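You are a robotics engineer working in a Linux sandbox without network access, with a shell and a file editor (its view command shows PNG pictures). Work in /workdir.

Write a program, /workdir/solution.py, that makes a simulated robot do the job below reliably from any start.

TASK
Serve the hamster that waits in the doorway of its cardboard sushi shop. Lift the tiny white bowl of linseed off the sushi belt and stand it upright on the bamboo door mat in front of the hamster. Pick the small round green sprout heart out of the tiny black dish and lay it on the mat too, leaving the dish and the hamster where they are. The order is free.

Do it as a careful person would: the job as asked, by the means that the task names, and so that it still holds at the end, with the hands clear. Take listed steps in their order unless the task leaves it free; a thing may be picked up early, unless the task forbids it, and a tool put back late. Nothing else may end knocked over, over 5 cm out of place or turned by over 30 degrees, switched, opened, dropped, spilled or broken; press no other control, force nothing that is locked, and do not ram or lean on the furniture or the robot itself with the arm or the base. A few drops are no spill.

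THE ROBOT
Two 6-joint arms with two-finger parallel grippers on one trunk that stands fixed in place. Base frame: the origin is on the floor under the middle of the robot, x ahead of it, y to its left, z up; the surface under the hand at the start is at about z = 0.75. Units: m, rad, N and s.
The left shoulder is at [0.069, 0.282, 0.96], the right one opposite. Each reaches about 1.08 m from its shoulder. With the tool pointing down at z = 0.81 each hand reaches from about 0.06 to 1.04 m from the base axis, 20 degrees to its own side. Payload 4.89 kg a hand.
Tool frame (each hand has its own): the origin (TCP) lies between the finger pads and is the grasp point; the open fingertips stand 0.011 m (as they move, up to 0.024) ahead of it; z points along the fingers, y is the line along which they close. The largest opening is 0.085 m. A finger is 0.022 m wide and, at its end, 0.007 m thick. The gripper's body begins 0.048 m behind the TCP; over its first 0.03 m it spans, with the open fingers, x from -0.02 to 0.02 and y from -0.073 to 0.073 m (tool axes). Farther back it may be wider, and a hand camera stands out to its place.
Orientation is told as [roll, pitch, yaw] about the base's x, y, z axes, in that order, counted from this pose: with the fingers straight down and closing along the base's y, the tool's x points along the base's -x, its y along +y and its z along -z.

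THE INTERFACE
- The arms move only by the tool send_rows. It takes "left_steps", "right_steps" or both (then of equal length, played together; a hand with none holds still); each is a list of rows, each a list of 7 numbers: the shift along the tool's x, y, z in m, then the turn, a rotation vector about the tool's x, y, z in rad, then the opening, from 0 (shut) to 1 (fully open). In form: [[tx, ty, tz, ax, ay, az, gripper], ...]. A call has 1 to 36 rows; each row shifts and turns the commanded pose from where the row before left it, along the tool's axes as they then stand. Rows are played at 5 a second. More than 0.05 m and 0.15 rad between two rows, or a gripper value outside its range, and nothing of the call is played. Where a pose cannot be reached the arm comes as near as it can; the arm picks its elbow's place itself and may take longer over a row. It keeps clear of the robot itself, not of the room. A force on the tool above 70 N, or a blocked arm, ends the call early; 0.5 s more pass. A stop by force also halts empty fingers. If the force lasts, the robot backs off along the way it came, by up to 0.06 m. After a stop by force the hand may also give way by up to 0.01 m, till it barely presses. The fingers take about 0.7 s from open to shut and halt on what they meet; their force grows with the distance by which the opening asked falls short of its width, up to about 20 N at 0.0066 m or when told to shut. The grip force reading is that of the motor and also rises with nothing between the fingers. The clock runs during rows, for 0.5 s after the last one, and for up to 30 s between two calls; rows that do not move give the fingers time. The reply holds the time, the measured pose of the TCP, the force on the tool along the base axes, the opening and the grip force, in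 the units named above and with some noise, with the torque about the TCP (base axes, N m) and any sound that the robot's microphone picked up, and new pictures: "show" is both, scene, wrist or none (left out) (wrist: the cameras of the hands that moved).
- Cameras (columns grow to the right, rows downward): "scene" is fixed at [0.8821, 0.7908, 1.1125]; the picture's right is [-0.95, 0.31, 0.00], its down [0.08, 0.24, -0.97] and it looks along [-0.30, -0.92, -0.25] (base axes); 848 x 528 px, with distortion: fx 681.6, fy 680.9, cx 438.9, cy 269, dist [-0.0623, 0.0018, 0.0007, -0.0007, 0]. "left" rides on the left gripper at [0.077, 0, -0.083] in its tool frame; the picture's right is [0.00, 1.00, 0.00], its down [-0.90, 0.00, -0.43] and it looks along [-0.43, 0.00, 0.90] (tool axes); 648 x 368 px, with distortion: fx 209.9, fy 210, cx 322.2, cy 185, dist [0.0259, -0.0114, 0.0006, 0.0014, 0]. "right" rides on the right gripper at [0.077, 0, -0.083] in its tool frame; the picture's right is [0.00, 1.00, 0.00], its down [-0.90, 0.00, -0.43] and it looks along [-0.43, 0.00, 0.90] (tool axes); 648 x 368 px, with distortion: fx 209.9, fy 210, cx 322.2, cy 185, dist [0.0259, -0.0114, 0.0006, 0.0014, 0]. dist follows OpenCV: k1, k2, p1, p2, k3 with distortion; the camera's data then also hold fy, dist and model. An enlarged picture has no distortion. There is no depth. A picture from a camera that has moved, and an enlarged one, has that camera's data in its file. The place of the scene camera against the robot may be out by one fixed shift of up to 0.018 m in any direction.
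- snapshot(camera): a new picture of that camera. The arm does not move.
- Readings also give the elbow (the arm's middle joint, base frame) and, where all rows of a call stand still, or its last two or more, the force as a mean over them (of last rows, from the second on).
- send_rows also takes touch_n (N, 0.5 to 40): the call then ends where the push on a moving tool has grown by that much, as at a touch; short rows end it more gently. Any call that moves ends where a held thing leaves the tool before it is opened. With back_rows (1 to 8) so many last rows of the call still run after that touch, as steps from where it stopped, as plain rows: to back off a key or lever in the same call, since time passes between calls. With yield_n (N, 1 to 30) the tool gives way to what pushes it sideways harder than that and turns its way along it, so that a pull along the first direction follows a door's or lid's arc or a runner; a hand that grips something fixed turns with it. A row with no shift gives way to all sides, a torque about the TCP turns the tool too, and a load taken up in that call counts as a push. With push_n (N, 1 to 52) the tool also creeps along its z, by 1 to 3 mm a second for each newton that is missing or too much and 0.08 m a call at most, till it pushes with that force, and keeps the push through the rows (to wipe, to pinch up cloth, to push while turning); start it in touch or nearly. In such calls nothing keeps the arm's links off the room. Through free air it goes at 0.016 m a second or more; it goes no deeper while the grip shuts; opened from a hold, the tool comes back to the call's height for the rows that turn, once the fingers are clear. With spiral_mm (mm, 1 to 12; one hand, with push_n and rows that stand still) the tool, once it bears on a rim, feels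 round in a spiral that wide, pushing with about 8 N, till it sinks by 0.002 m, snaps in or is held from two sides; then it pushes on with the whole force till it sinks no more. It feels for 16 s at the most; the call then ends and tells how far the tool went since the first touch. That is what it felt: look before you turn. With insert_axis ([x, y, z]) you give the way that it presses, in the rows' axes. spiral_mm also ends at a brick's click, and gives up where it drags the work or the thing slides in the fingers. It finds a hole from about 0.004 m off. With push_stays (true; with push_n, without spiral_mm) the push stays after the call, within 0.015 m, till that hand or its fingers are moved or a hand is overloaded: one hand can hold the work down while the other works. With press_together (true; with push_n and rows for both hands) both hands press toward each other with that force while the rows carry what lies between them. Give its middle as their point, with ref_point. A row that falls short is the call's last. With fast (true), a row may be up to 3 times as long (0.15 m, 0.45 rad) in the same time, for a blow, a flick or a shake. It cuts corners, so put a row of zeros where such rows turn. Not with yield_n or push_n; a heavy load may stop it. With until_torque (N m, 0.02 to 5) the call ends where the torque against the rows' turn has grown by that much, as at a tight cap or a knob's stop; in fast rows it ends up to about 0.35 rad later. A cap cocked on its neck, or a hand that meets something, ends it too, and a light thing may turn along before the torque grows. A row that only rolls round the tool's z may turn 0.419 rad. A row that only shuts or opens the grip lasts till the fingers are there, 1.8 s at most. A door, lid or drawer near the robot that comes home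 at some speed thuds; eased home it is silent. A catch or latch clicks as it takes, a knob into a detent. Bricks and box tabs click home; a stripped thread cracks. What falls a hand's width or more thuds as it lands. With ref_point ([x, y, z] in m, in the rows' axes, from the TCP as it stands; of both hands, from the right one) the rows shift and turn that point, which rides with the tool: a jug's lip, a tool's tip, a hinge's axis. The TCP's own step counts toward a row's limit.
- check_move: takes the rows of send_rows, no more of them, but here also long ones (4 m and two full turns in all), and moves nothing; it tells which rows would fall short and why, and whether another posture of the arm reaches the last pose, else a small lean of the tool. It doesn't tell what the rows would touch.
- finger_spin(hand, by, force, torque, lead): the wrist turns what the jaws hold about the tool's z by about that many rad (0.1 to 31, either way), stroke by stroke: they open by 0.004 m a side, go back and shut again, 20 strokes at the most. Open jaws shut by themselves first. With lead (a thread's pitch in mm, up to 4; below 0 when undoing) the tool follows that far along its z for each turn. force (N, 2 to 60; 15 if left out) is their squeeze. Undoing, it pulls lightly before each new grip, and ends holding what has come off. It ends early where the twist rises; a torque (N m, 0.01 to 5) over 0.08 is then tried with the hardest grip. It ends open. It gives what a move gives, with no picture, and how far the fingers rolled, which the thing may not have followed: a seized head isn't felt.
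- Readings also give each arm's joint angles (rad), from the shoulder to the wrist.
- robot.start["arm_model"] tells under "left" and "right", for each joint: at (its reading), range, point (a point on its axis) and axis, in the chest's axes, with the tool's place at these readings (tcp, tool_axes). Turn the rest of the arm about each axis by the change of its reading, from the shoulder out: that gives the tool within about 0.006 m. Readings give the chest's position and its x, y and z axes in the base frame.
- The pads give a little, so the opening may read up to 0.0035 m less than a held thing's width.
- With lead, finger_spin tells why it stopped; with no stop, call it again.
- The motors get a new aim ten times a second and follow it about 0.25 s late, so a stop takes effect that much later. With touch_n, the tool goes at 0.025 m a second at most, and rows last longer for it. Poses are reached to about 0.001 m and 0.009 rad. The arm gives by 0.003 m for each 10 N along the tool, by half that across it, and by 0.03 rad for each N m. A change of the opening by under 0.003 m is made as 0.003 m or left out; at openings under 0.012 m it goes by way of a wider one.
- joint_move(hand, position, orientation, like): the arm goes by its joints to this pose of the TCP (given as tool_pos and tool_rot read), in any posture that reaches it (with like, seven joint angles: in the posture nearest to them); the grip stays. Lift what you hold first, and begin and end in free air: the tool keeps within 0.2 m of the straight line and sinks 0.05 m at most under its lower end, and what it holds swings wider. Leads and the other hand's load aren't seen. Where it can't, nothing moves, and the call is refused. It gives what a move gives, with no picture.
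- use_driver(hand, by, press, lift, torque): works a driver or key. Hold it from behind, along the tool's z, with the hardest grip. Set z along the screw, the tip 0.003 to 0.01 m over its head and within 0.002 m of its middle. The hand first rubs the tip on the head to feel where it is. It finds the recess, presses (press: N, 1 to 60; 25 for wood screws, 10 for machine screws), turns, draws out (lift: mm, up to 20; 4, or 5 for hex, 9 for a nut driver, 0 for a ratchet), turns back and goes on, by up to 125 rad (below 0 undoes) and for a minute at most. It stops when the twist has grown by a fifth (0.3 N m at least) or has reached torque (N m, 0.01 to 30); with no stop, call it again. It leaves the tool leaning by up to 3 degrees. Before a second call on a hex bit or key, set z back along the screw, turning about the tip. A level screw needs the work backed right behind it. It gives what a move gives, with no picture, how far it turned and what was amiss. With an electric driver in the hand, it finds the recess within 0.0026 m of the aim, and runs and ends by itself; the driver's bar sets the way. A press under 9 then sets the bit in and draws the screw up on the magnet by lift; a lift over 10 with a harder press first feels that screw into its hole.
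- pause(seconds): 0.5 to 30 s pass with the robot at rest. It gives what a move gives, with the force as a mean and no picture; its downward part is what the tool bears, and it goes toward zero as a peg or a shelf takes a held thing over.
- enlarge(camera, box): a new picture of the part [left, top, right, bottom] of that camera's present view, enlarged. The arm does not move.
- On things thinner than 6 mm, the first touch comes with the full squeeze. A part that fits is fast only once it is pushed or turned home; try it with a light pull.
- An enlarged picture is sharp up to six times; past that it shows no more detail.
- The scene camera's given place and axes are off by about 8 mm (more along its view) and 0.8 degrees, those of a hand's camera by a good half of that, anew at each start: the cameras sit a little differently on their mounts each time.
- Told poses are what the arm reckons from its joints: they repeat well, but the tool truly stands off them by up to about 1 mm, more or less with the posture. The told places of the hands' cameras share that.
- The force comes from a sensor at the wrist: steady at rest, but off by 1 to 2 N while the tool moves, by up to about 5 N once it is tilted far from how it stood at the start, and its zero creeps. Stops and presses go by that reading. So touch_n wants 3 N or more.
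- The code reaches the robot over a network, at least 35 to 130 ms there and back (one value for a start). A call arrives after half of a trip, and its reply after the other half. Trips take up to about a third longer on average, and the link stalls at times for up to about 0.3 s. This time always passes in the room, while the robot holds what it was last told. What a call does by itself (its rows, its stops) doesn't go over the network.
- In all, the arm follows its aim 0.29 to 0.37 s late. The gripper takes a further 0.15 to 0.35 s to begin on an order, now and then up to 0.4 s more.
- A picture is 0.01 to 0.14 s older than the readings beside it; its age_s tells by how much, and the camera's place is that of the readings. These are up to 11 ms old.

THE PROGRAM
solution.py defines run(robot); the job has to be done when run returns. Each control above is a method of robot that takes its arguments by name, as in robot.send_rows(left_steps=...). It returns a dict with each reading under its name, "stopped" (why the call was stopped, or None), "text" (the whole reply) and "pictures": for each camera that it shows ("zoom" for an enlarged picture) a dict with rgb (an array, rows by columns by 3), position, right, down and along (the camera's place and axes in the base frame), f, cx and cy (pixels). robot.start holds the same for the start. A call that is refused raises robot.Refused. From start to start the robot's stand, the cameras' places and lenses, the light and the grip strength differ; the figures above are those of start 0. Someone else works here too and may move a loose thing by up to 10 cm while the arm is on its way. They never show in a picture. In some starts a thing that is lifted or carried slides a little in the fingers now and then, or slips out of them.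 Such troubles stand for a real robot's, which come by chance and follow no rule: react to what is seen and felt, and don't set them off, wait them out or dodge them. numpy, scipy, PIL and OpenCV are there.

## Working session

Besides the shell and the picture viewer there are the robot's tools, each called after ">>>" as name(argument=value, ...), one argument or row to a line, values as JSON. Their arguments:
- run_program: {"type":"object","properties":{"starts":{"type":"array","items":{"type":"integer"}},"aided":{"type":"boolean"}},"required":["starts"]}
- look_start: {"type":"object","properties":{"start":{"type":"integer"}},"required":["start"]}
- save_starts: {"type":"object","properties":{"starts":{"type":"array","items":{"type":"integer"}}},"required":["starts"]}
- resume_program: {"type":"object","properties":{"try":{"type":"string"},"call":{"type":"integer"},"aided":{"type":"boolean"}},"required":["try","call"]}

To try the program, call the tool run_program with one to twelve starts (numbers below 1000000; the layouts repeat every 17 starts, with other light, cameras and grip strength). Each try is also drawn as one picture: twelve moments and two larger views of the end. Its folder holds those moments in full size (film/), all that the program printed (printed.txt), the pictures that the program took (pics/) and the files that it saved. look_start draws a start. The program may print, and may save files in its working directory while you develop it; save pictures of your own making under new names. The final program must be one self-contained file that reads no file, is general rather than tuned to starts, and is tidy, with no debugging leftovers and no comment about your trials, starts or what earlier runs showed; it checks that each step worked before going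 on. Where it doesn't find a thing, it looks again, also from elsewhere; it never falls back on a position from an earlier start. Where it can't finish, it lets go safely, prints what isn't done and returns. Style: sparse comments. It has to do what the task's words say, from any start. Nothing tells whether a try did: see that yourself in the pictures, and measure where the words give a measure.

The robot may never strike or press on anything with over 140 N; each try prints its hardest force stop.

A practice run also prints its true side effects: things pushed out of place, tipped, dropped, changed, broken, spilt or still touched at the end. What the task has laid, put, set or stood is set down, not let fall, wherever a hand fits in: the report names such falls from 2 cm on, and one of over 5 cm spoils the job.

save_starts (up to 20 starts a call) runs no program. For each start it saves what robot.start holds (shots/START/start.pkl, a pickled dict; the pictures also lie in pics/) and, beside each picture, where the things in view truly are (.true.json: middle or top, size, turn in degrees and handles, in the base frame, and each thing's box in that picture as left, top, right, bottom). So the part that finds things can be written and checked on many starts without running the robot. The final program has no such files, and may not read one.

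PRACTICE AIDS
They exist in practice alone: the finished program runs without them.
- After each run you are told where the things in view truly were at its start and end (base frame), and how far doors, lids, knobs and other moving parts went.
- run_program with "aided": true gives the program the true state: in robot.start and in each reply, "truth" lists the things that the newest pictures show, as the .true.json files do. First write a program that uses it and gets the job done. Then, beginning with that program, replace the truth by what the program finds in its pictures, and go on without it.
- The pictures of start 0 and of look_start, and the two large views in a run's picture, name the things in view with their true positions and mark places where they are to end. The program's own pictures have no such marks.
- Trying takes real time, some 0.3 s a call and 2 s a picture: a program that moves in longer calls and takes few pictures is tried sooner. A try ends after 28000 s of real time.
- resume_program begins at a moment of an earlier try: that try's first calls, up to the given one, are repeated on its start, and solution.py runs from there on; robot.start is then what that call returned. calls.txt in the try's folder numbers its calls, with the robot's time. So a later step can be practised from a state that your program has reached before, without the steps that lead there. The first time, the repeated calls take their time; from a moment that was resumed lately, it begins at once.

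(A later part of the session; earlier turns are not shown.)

View /workdir/view/scenes0.png

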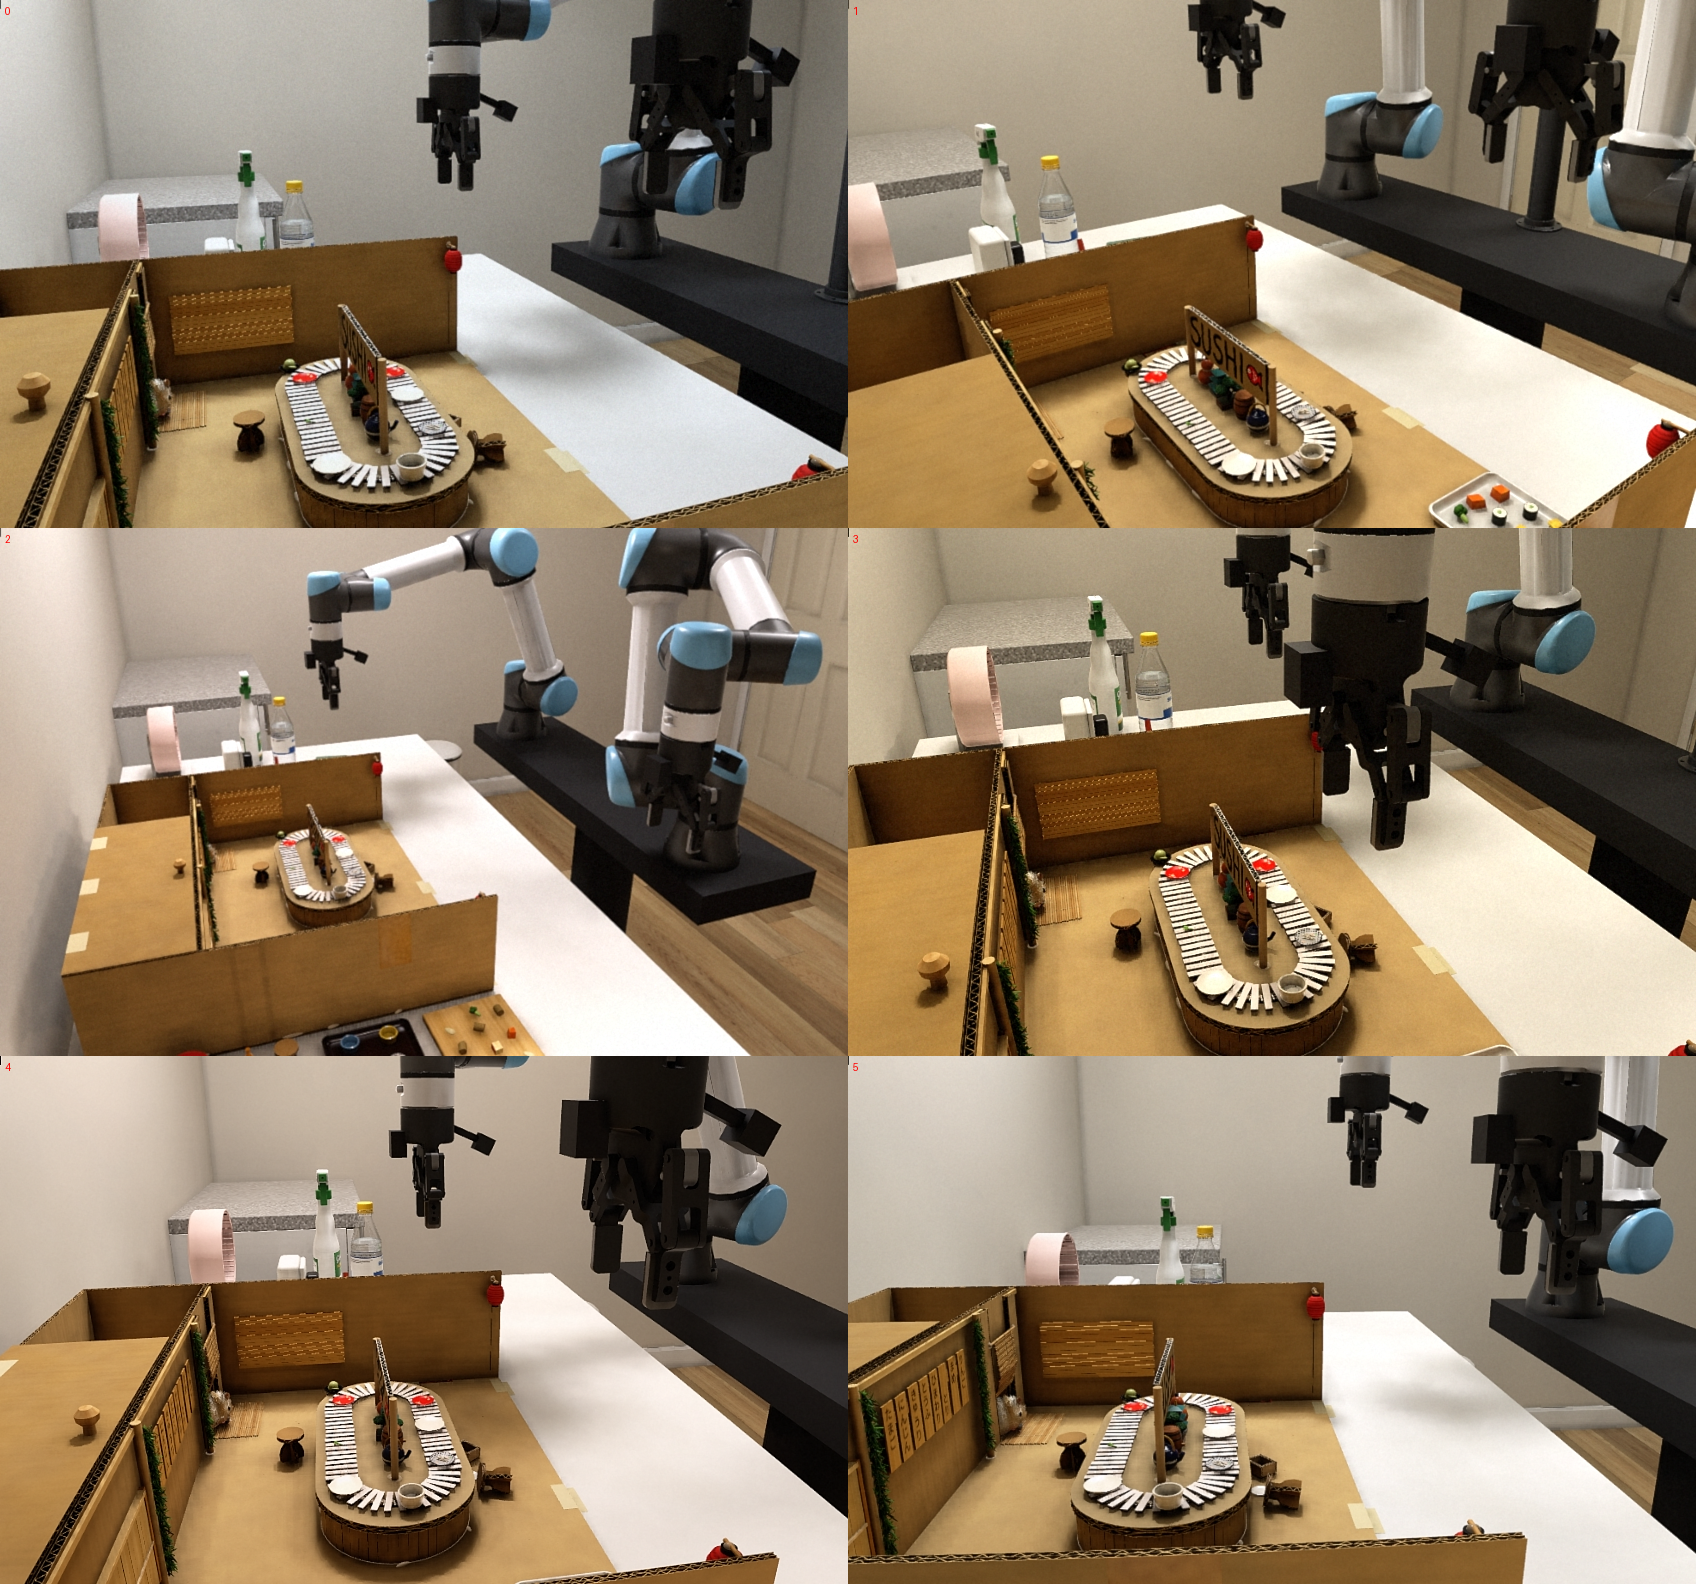

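View /workdir/view/scenes1.png

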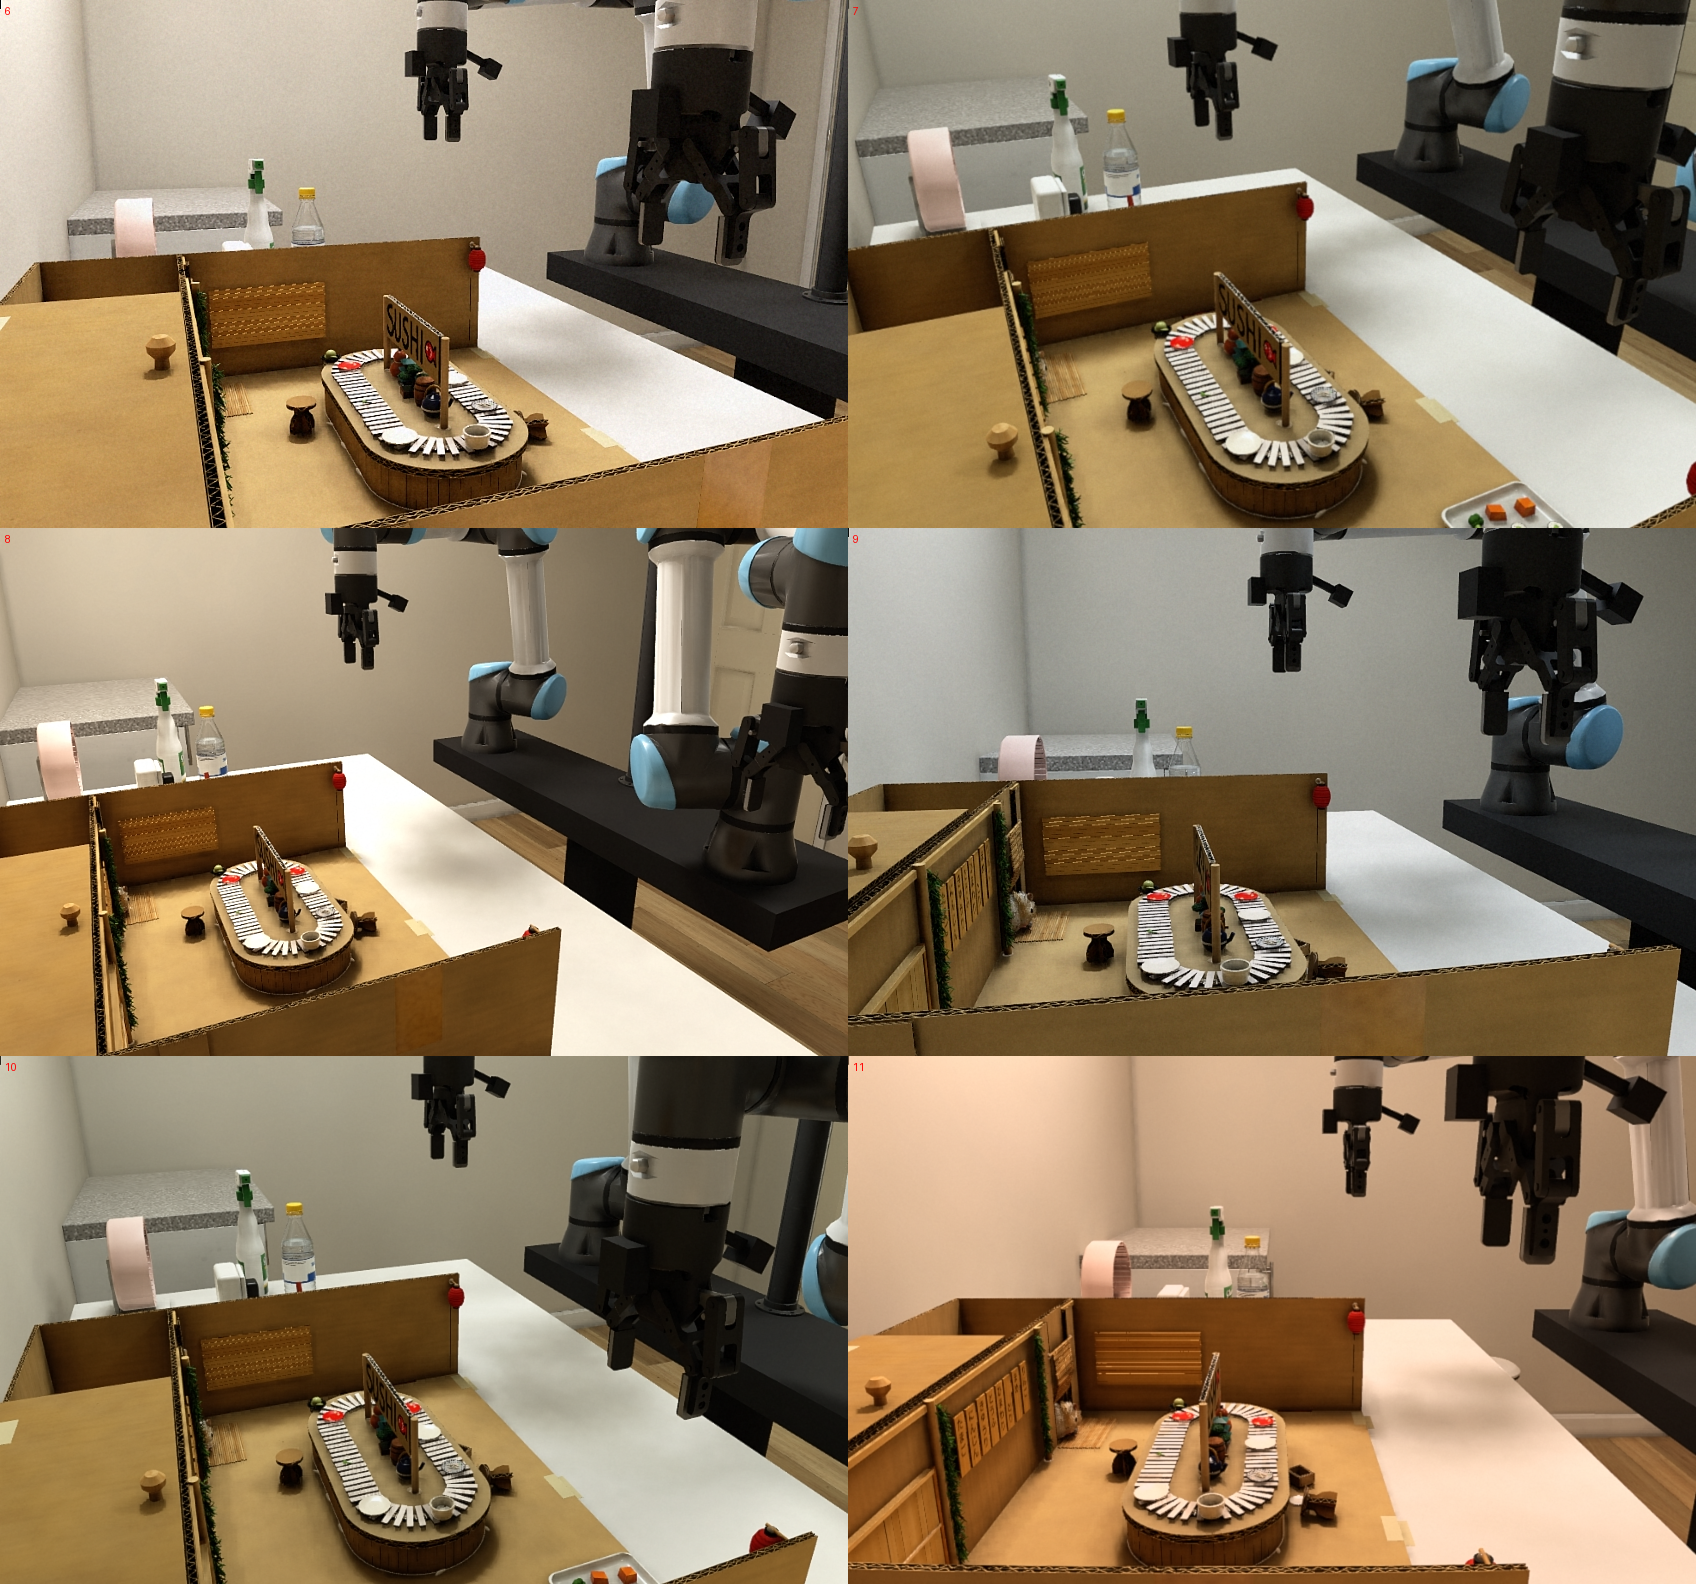

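```bash
cd /workdir; cat > lib.py <<'EOF'
import numpy as np, pickle
from scipy.spatial.transform import Rotation as Rot
R0=np.diag([-1.,1,-1])
def rot(rpy): return Rot.from_euler('xyz',rpy).as_matrix()@R0
class Arm:
    def __init__(s,robot,side):
        s.r=robot; s.side=side; s.take(robot.start); s.g=min(1,s.last[side+'_grip_width']/0.085)
    def take(s,rep):
        s.last=rep; s.p=np.array(rep[s.side+'_tool_pos']); s.R=rot(rep[s.side+'_tool_rot'])
    def rows(s,p,R,g,step=0.04,n=None):
        p=np.array(p,float)
        rv=Rot.from_matrix(s.R.T@R).as_rotvec()
        n=n or int(max(1,np.ceil(np.linalg.norm(p-s.p)/step),np.ceil(np.linalg.norm(rv)/0.13)))
        out=[];Rc=s.R.copy();d=(p-s.p)/n;dR=Rot.from_rotvec(rv/n).as_matrix()
        for i in range(n):
            out.append([*map(float,Rc.T@d),*map(float,rv/n),float(g)]);Rc=Rc@dR
        return out
    def go(s,p,R=None,g=None,step=0.04,show='none',**k):
        R=s.R if R is None else R; s.g=s.g if g is None else g
        rows=s.rows(p,R,s.g,step)
        while rows:
            rep=s.r.send_rows(**{s.side+'_steps':rows[:36]},show=show,**k); rows=rows[36:]
            s.take(rep)
            if rep['stopped']: break
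        print('go',np.round(p,4),'->',s.p,rep[s.side+'_tool_rot'],rep['stopped'],rep[s.side+'_wrist_force'],rep[s.side+'_grip_width'],rep['time_s'])
        return rep
EOF
cat > explore1.py <<'EOF'
def run(robot):
    L=Arm(robot,'left')
    pics=[]
    def shot(boxes=()):
        r=robot.snapshot(camera='left'); pics.append(r['pictures']['left'])
        print(r.keys(), r['text'])
        for b in boxes:
            r=robot.enlarge(camera='left',box=list(b)); pics.append(r['pictures']['zoom'])
            print({k:(v if k!='rgb' else v.shape) for k,v in r['pictures']['zoom'].items()})
    L.go([0.70,0.25,1.05],rot([0,0,0]))
    shot([(216,100,432,222)])
    L.go([0.74,0.288,0.93])
    shot([(216,100,432,222),(270,150,378,211)])
    L.go([0.74,0.15,0.98])
    shot([(162,60,486,244)])
    L.go([0.81,0.02,0.98])
    shot([(162,60,486,244)])
    L.go([0.81,0.02,0.90])
    shot([(216,100,432,222),(270,150,378,211)])
    L.go([0.81,0.02,0.98])
    L.go([0.92,0.0,0.98])
    shot([(162,60,486,244),(216,100,432,222)])
    L.go([0.86,0.0,0.98],rot([0,-0.5,0]))
    shot([(162,60,486,244),(216,100,432,222)])
    r=robot.snapshot(camera='scene'); pics.append(r['pictures']['scene'])
    pickle.dump(pics,open('pics.pkl','wb'))
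EOF
cat lib.py explore1.py > solution.py
```

```text
(no output)
```

>>> run_program(
  starts=[0],
  aided=true,
)

```text
start 0: the program ran to its end; ended at 15 s after 27 calls; force stops 0; side effects: none; picture: runs/002_start0/film.png
truly, at the start (base frame, m): mini bowl middle [0.739, 0.288, 0.813], turned -90.0 degrees; bamboo door mat top [0.92, -0.016, 0.758], turned -90.0 degrees; sprout heart middle [0.808, 0.009, 0.809], turned -90.0 degrees; direction lever middle [0.604, -0.24, 0.814], turned to -24.0 degrees (shut -24.0, open 24.0); speed dial middle [0.612, -0.187, 0.802], turned to 0.0 degrees (shut -120.0, open 120.0); belt switch middle [0.612, -0.132, 0.798], turned to -11.0 degrees (shut -11.0, open 11.0); lantern switch middle [0.612, -0.28, 0.798], turned to -11.0 degrees (shut -11.0, open 11.0); lap reset button middle [0.664, -0.266, 0.814], slid to -0.0 (shut 0.0, open 0.002); carrot cube middle [0.584, 0.397, 0.765], turned -93.0 degrees; dusting brush middle [0.78, -0.198, 0.831], turned -91.0 degrees; carrot cube middle [0.612, 0.39, 0.765], turned -109.0 degrees; mini sushi roll middle [0.582, 0.432, 0.765], turned -69.0 degrees; mini sushi roll middle [0.612, 0.419, 0.765], turned -114.0 degrees; water dish middle [0.6, -0.37, 0.765], turned -90.0 degrees; broccoli floret middle [0.637, 0.395, 0.766], turned -98.0 degrees; dried chicken shred middle [0.697, 0.216, 0.809], turned -42.0 degrees
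truly, at the end (base frame, m): mini bowl middle [0.739, 0.288, 0.813], turned -90.0 degrees; bamboo door mat top [0.92, -0.016, 0.758], turned -90.0 degrees; sprout heart middle [0.808, 0.009, 0.809], turned -90.0 degrees; bamboo blind middle [0.962, -0.011, 0.845], turned to -0.0 degrees (shut 0.0, open 185.0); black mini dish middle [0.808, 0.01, 0.804], turned -90.0 degrees; red mini plate middle [0.796, 0.055, 0.808], turned -84.0 degrees; direction lever middle [0.604, -0.24, 0.814], turned to -24.0 degrees (shut -24.0, open 24.0); speed dial middle [0.612, -0.187, 0.802], turned to 0.0 degrees (shut -120.0, open 120.0); belt switch middle [0.612, -0.132, 0.798], turned to -11.0 degrees (shut -11.0, open 11.0); mini gourd ornament middle [0.745, 0.09, 0.819], turned -90.0 degrees; cardboard mini stool middle [0.862, 0.098, 0.773], turned -65.0 degrees; mini pagoda ornament middle [0.744, 0.119, 0.82], turned -95.0 degrees; hamster figure middle [0.984, -0.001, 0.779], turned -90.0 degrees; bamboo door mat middle [0.935, -0.016, 0.757], turned -90.0 degrees; lantern switch middle [0.612, -0.28, 0.798], turned to -11.0 degrees (shut -11.0, open 11.0); cress sprig middle [0.806, 0.163, 0.807], turned -25.0 degrees
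truly, parts that move: direction lever turns from -24 (shut) to 24 (open) degrees: -24 at the start, -24 to -24 on the way, -24 at the end; speed dial turns from -120 (shut) to 120 (open) degrees: 0 at the start, 0 to 0 on the way, 0 at the end; belt switch turns from -11 (shut) to 11 (open) degrees: -11 at the start, -11 to -11 on the way, -11 at the end; lantern switch turns from -11 (shut) to 11 (open) degrees: -11 at the start, -11 to -11 on the way, -11 at the end; lap reset button slides from 0 (shut) to 2 (open) mm: -0 at the start, -0 to -0 on the way, -0 at the end; bamboo blind turns from 0 (shut) to 185 (open) degrees: -0 at the start, -0 to -0 on the way, -0 at the end
res']) taken
{'position': array([0.7324, 0.0206, 1.0641]), 'right': array([-0.0014,  1.    ,  0.0023]), 'down': array([9.030e-01, 2.000e-04, 4.295e-01]), 'along': array([ 0.4295,  0.0026, -0.903 ]), 'f': 424.7, 'cx': 321.4, 'cy': 252.0, 'age_s': 0.016, 'rgb': (372, 648, 3)}
go [0.81 0.02 0.9 ] -> [0.81   0.0203 0.8997] [0.0, 0.0, 0.0] None [-0.4, -0.5, -0.2] 0.0852 9.2
dict_keys(['stopped', 'text', 'taken', 'truth', 'pictures']) taken
{'position': array([0.7323, 0.0206, 0.9829]), 'right': array([-0.0012,  1.    ,  0.0019]), 'down': array([9.030e-01, 2.000e-04, 4.298e-01]), 'along': array([ 0.4298,  0.0023, -0.903 ]), 'f': 633.6, 'cx': 319.2, 'cy': 258.0, 'age_s': 0.025, 'rgb': (372, 648, 3)}
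{'position': array([0.7323, 0.0206, 0.9828]), 'right': array([-0.0012,  1.    ,  0.0019]), 'down': array([9.030e-01, 3.000e-04, 4.298e-01]), 'along': array([ 0.4298,  0.0023, -0.903 ]), 'f': 1261.4, 'cx': 313.4, 'cy': 212.8, 'age_s': 0.031, 'rgb': (372, 648, 3)}
go [0.81 0.02 0.98] -> [0.8098 0.0194 0.9801] [0.0, -0.002, 0.0] None [0.2, -0.6, -0.7] 0.0852 11.0
go [0.92 0.   0.98] -> [0.8457 0.0136 0.9796] [0.0, -0.002, 0.0] None [-0.3, -0.9, -0.7] 0.0852 12.3
dict_keys(['stopped', 'text', 'taken', 'truth', 'pictures']) taken
{'position': array([0.7682, 0.0142, 1.0625]), 'right': array([-0.0012,  1.    ,  0.001 ]), 'down': array([9.024e-01, 7.000e-04, 4.310e-01]), 'along': array([ 0.431 ,  0.0014, -0.9024]), 'f': 424.7, 'cx': 321.4, 'cy': 252.0, 'age_s': 0.013, 'rgb': (372, 648, 3)}
{'position': array([0.7682, 0.0142, 1.0625]), 'right': array([-0.0012,  1.    ,  0.001 ]), 'down': array([9.024e-01, 7.000e-04, 4.309e-01]), 'along': array([ 0.4309,  0.0014, -0.9024]), 'f': 633.6, 'cx': 319.2, 'cy': 258.0, 'age_s': 0.029, 'rgb': (372, 648, 3)}
go [0.86 0.   0.98] -> [ 8.604e-01 -1.000e-04  9.799e-01] [0.0, -0.496, 0.0] None [0.6, -1.2, -0.8] 0.0852 14.3
dict_keys(['stopped', 'text', 'taken', 'truth', 'pictures']) taken
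{'position': array([ 7.5240e-01, -1.0000e-04,  1.0167e+00]), 'right': array([-7.0e-04,  1.0e+00,  1.5e-03]), 'down': array([ 5.899e-01, -8.000e-04,  8.075e-01]), 'along': array([ 0.8075,  0.0015, -0.5899]), 'f': 424.7, 'cx': 321.4, 'cy': 252.0, 'age_s': 0.044, 'rgb': (372, 648, 3)}
{'position': array([ 7.5240e-01, -1.0000e-04,  1.0168e+00]), 'right': array([-7.0e-04,  1.0e+00,  1.5e-03]), 'down': array([ 5.897e-01, -8.000e-04,  8.076e-01]), 'along': array([ 0.8076,  0.0015, -0.5897]), 'f': 633.6, 'cx': 319.2, 'cy': 258.0, 'age_s': 0.04, 'rgb': (372, 648, 3)}
```

```bash
cd /workdir; ls runs/002_start0 runs/002_start0/pics; head -c 3000 runs/002_start0/printed.txt; cat runs/002_start0/calls.txt
```

```text
runs/002_start0:
calls.txt
film
film.png
pics
pics.pkl
printed.txt
solution.py

runs/002_start0/pics:
000_left.json
000_left.png
000_right.json
000_right.png
000_scene.json
000_scene.png
002_left.json
002_left.png
003_zoom.json
003_zoom.png
005_left.json
005_left.png
006_zoom.json
006_zoom.png
007_zoom.json
007_zoom.png
010_left.json
010_left.png
011_zoom.json
011_zoom.png
013_left.json
013_left.png
014_zoom.json
014_zoom.png
016_left.json
016_left.png
017_zoom.json
017_zoom.png
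018_zoom.json
018_zoom.png
022_left.json
022_left.png
023_zoom.json
023_zoom.png
024_zoom.json
024_zoom.png
026_left.json
026_left.png
027_zoom.json
027_zoom.png
028_zoom.json
028_zoom.png
029_scene.json
029_scene.png
go [0.7  0.25 1.05] -> [0.7001 0.2504 1.0507] [0.002, 0.002, 0.0] None [-0.8, -0.5, 0.1] 0.0852 1.9
dict_keys(['stopped', 'text', 'taken', 'truth', 'pictures']) taken
{'position': array([0.6224, 0.2508, 1.1338]), 'right': array([-9.0e-04,  1.0e+00,  2.4e-03]), 'down': array([ 9.033e-01, -2.000e-04,  4.289e-01]), 'along': array([ 0.4289,  0.0026, -0.9033]), 'f': 633.6, 'cx': 319.2, 'cy': 258.0, 'age_s': 0.033, 'rgb': (372, 648, 3)}
go [0.74  0.288 0.93 ] -> [0.7402 0.2876 0.9295] [0.0, 0.0, 0.0] None [0.0, -0.7, 1.0] 0.0852 3.8
dict_keys(['stopped', 'text', 'taken', 'truth', 'pictures']) taken
{'position': array([0.6623, 0.2875, 1.0125]), 'right': array([-0.0013,  1.    ,  0.002 ]), 'down': array([9.031e-01, 3.000e-04, 4.293e-01]), 'along': array([ 0.4293,  0.0024, -0.9031]), 'f': 633.6, 'cx': 319.2, 'cy': 258.0, 'age_s': 0.021, 'rgb': (372, 648, 3)}
{'position': array([0.6624, 0.2875, 1.0124]), 'right': array([-0.0013,  1.    ,  0.0021]), 'down': array([9.031e-01, 2.000e-04, 4.294e-01]), 'along': array([ 0.4294,  0.0025, -0.9031]), 'f': 1261.4, 'cx': 313.4, 'cy': 212.8, 'age_s': 0.017, 'rgb': (372, 648, 3)}
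go [0.74 0.15 0.98] -> [0.7402 0.1496 0.9797] [0.004, 0.0, 0.0] None [0.2, -0.6, -0.1] 0.0852 5.7
dict_keys(['stopped', 'text', 'taken', 'truth', 'pictures']) taken
{'position': array([0.6626, 0.1505, 1.0631]), 'right': array([-0.0015,  1.    ,  0.0025]), 'down': array([9.031e-01, 2.000e-04, 4.294e-01]), 'along': array([ 0.4294,  0.0029, -0.9031]), 'f': 424.7, 'cx': 321.4, 'cy': 252.0, 'age_s': 0.028, 'rgb': (372, 648, 3)}
go [0.81 0.02 0.98] -> [0.81   0.0204 0.981 ] [0.002, 0.0, 0.0] None [0.3, -0.4, -1.0] 0.0852 7.5
dict_keys(['stopped', 'text', 'taken', 'truth', 'pictures']) taken
{'position': array([0.7324, 0.0206, 1.0641]), 'right': array([-0.0014,  1.    ,  0.0023]), 'down': array([9.030e-01, 2.000e-04, 4.295e-01]), 'along': array([ 0.4295,  0.0026, -0.903 ]), 'f': 424.7, 'cx': 321.4, 'cy': 252.0, 'age_s': 0.016, 'rgb': (372, 648, 3)}
go [0.81 0.02 0.9 ] -> [0.81   0.0203 0.8997] [0.0, 0.0, 0.0] None [-0.4, -0.5, -0.2] 0.0852 9.2
dict_keys(['stopped', 'text', 'taken', 'truth', 'pictures']) taken
{'position': array([0.7323, 0.0206, 0.9829]), 'right': array([-0.0012,  1.    ,  0.0019]), 'down': array([9.030e-01, 2.000e-04, 4.298e-01]), 'along': array([ 0.4298,  0.0023, -0.903 ]), 'f': 633.6, 'cx': 319.2, 'cy': 258.0, 'age_s': 0.025, 'rgb': (372, 648, 3)}
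{'position': array([0.7323, 0.0206, 0.9828]), 'right': array([-0.0012,  1.    ,  0.0019]), 'down': array([9.030e-01, 3.000e-04, 4.298e-01]), 'along': array([ 0.4298,  0.0023, -0.903 ]), 'f': 1261.4, 'cx': 313.4, 'cy': 212.8, 'age_s': 0.031, 'rgb': (372, 648, 3)}
go [0.81 0.02 0.98] -> [0.8098 0.0194 0.9801] [0.0, -0.002, 0.0] None [0.2, -0.6, -0.7] 0.0852 11.0
go [0.92 0.   0.98] -> [0.8457 0.0136 0.9796] [0.0, -0.002, 0.0] None [-0.3, -0.9, -0.7] 0.0852 12.3
dict_keys(['stopped', 'text', 'taken', 'truth', 'pictures']) taken
{'position': array([0.7682, 0.0142, 1.0625]), 'right': array([-01 1.9 s send_rows
2 2.1 s snapshot
3 2.2 s enlarge
4 3.8 s send_rows
5 3.9 s snapshot
6 4.0 s enlarge
7 4.2 s enlarge
8 5.7 s send_rows
9 5.9 s snapshot
10 6.0 s enlarge
11 7.5 s send_rows
12 7.7 s snapshot
13 7.8 s enlarge
14 9.2 s send_rows
15 9.3 s snapshot
16 9.5 s enlarge
17 9.6 s enlarge
18 11.0 s send_rows
19 12.3 s send_rows
20 12.4 s snapshot
21 12.5 s enlarge
22 12.7 s enlarge
23 14.3 s send_rows
24 14.4 s snapshot
25 14.6 s enlarge
26 14.7 s enlarge
27 14.8 s snapshot
```

View /workdir/runs/002_start0/film.png

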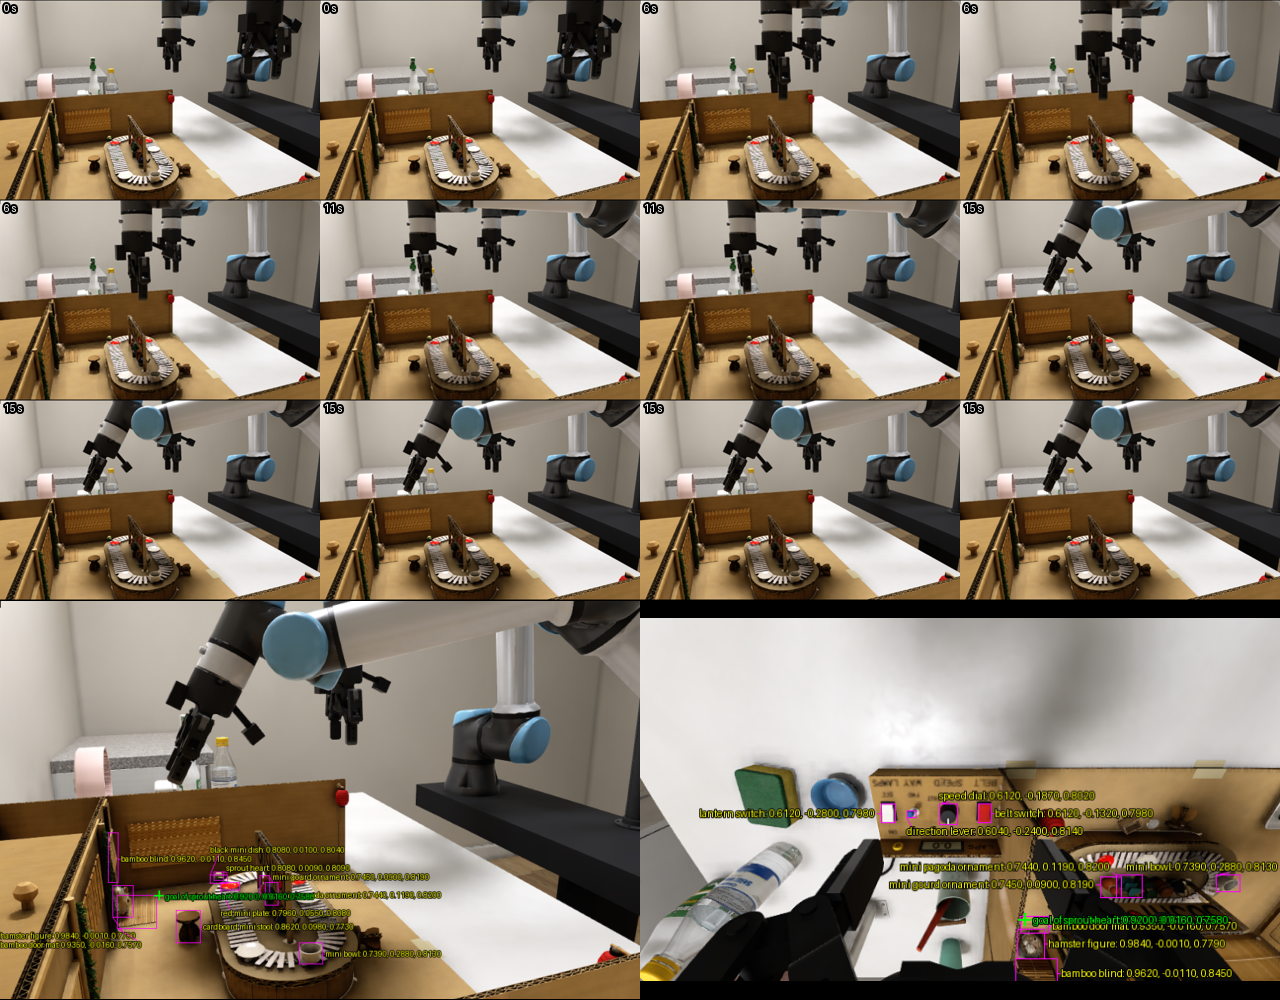

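```bash
cd /workdir; cat > mont.py <<'EOF'
import sys,glob
from PIL import Image,ImageDraw
out=sys.argv[1]; cols=int(sys.argv[2]); fs=sys.argv[3:]
ims=[Image.open(f).convert('RGB') for f in fs]
w=max(i.width for i in ims);h=max(i.height for i in ims)
W=Image.new('RGB',(w*cols,h*((len(ims)+cols-1)//cols)))
for i,(im,f) in enumerate(zip(ims,fs)):
    ImageDraw.Draw(im).text((4,4),'/'.join(f.split('/')[-3:]),fill=(0,255,255))
    W.paste(im,(w*(i%cols),h*(i//cols)))
W.save(out)
EOF
cd runs/002_start0/pics; python ../../../mont.py /workdir/view/a.png 2 002_left.png 003_zoom.png 005_left.png 006_zoom.png 007_zoom.png 011_zoom.png 013_left.png 014_zoom.png; python ../../../mont.py /workdir/view/b.png 2 016_left.png 017_zoom.png 018_zoom.png 023_zoom.png 024_zoom.png 026_left.png 027_zoom.png 028_zoom.png
```

```text
(no output)
```

View /workdir/view/a.png

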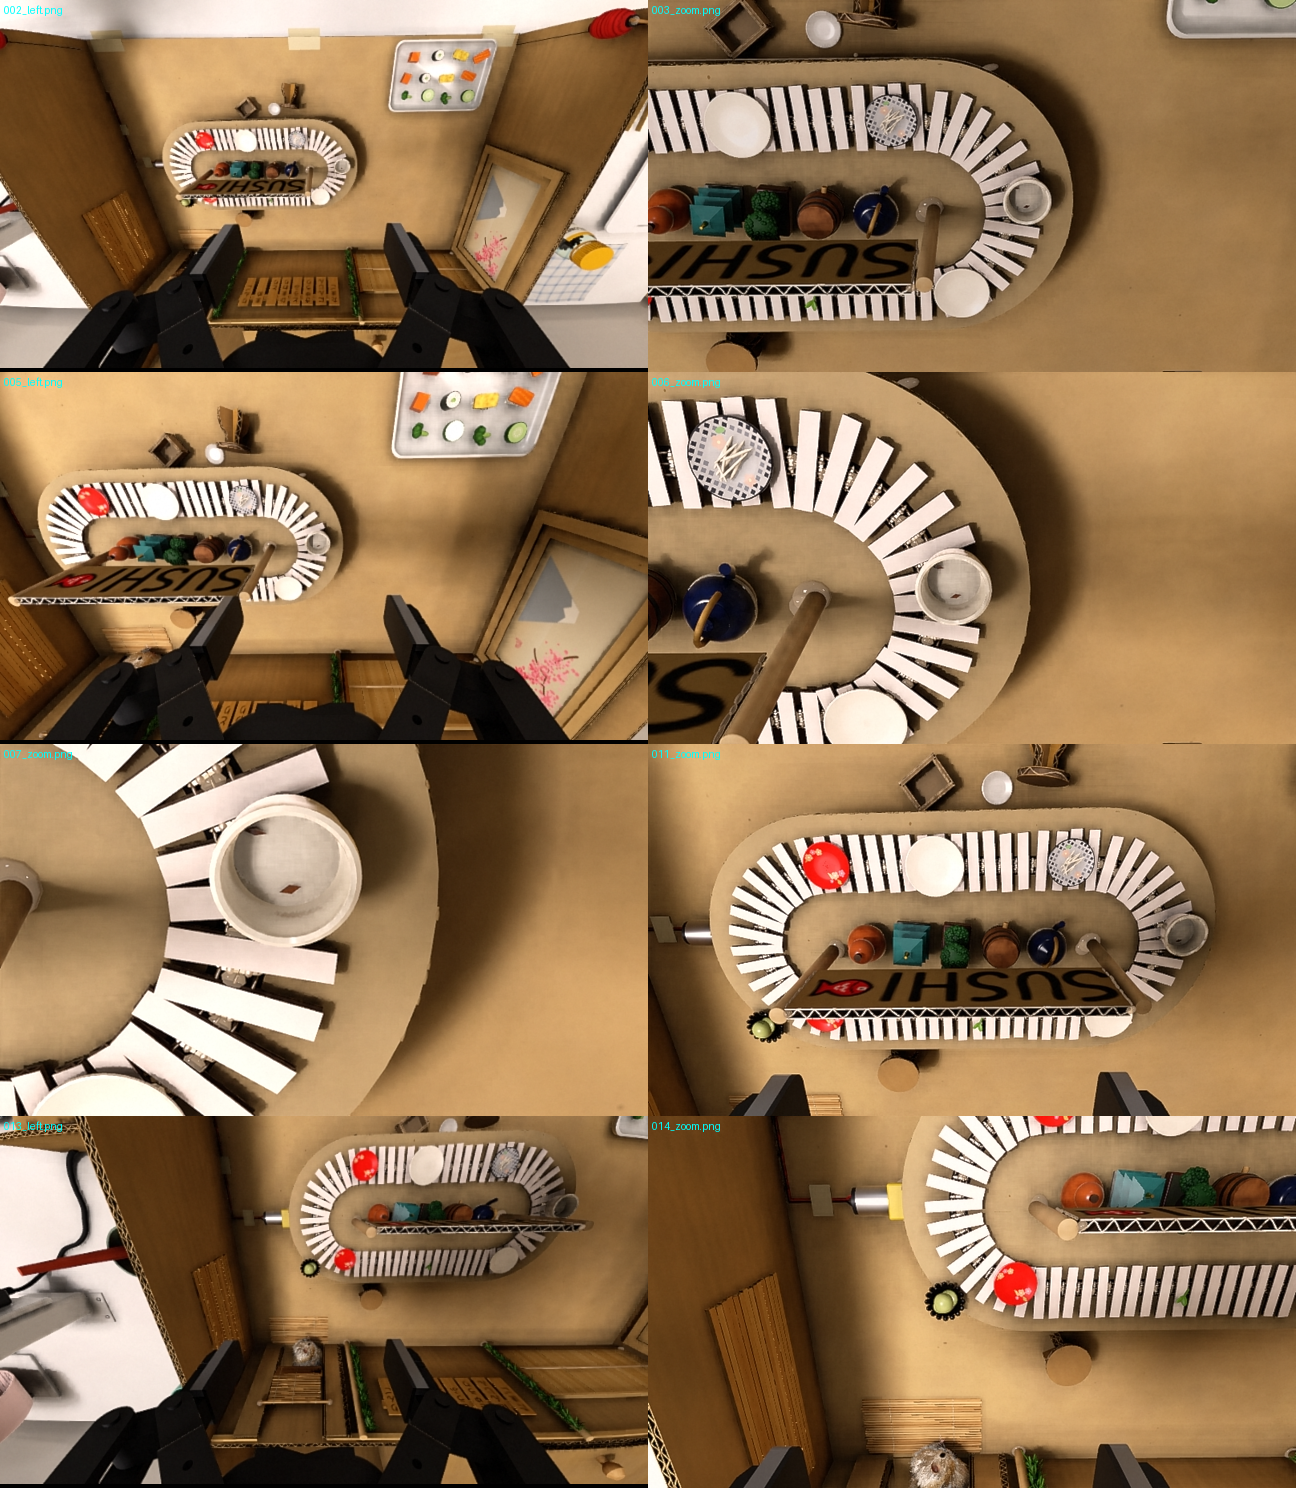

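View /workdir/view/b.png

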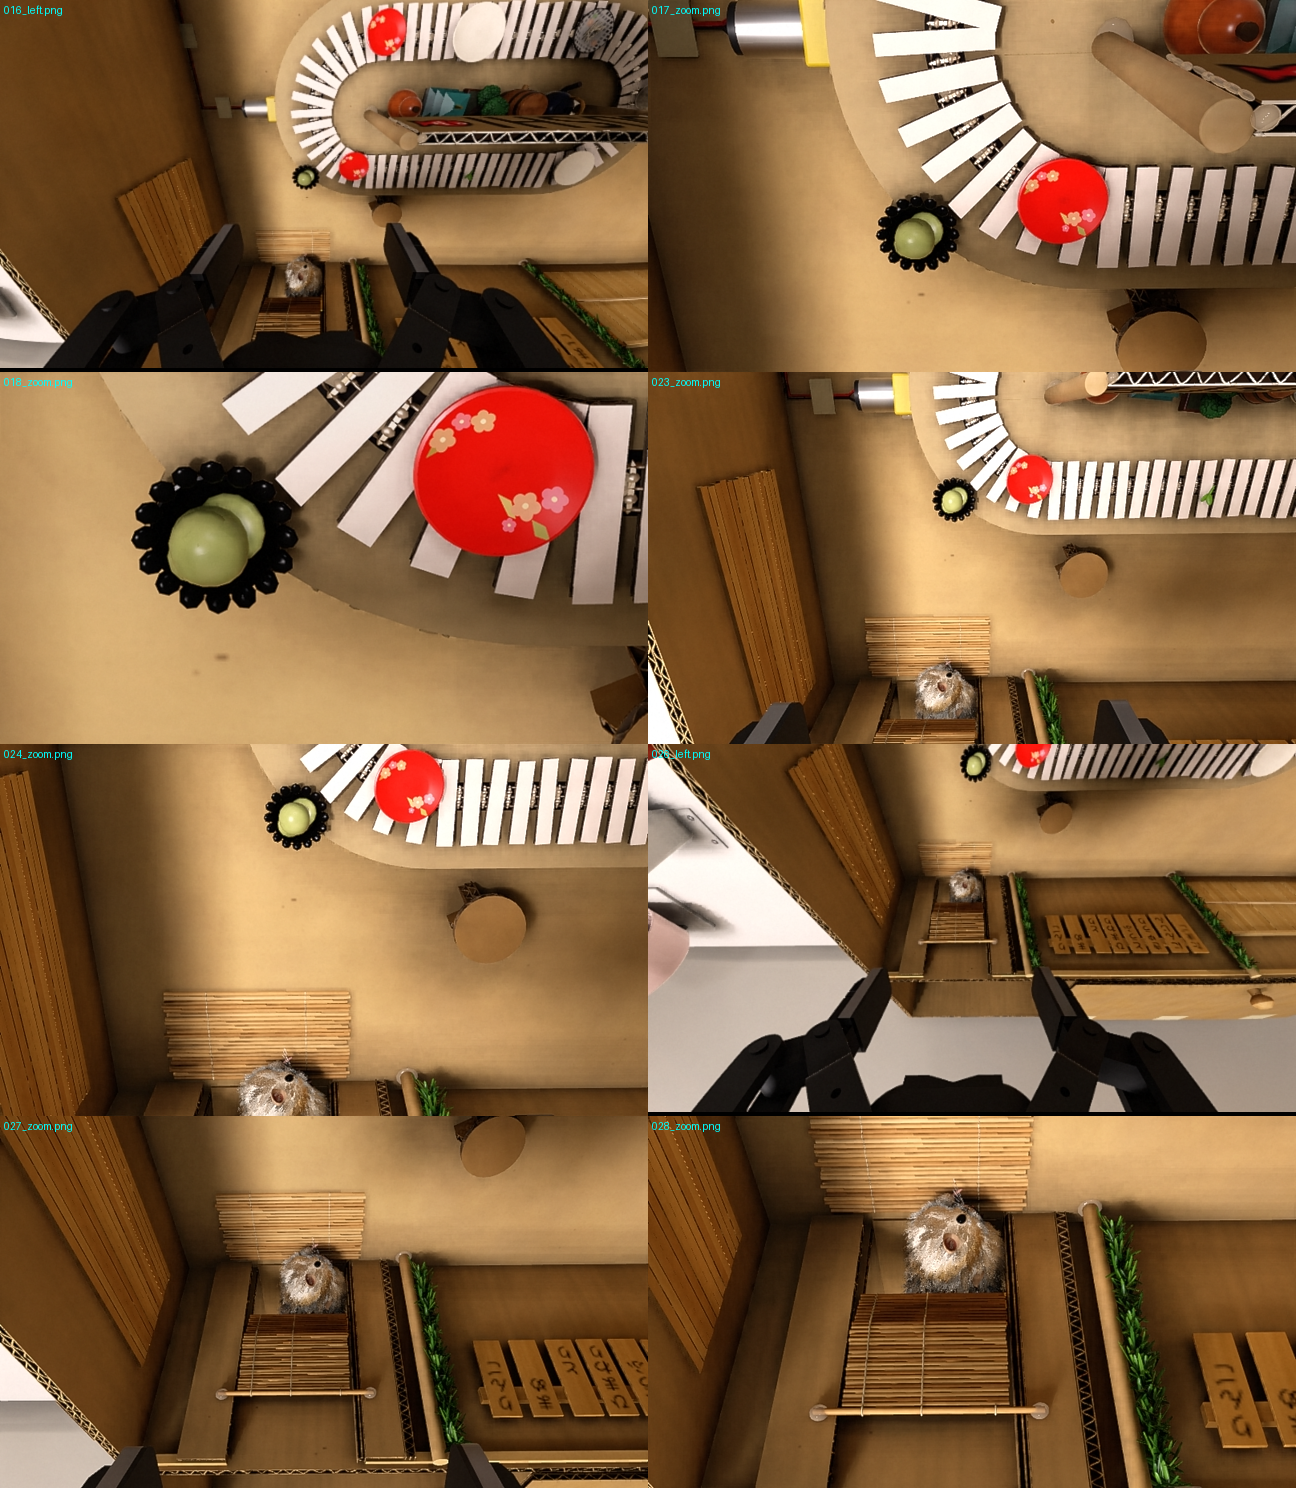

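```bash
cd /workdir; cat > explore2.py <<'EOF'
def run(robot):
    L=Arm(robot,'left'); Rr=Arm(robot,'right')
    seen={}
    def note(r):
        t=r.get('truth')
        if t is None: return
        if isinstance(t,dict): t=t.get('things',t)
        for x in t: seen[(x['name'],tuple(np.round(x.get('centre',x.get('top')),2)))]=x
    note(robot.start)
    r=robot.check_move(left_steps=L.rows([0.92,0,0.8],rot([0,0,0]),1,n=1)); print(r)
    for A in (L,Rr):
      for tgt in ([0.92,-0.016,0.772],[0.97,0.034,0.772],[0.97,0.034,0.92],[0.858,0.059,0.82],[0.789,0.338,0.82]):
        for pitch in (0,-0.15,-0.3,-0.45,-0.6):
            r=robot.check_move(**{A.side+'_steps':A.rows(tgt,rot([0,pitch,0]),1,n=1)})
            print(A.side,tgt,pitch,r['text'][:200].replace('\n',' '))
    for p in ([0.70,0.25,1.05],[0.74,0.288,0.93],[0.74,0.15,0.96],[0.81,0.02,0.96]):
        L.go(p,rot([0,0,0])); r=robot.snapshot(camera='left'); note(r)
        for b in ([108,0,324,122],[324,0,540,122],[108,122,324,244],[324,122,540,244]):
            note(robot.enlarge(camera='left',box=b))
    for k,v in seen.items(): print(v)
EOF
cat lib.py explore2.py > solution.py
```

```text
(no output)
```

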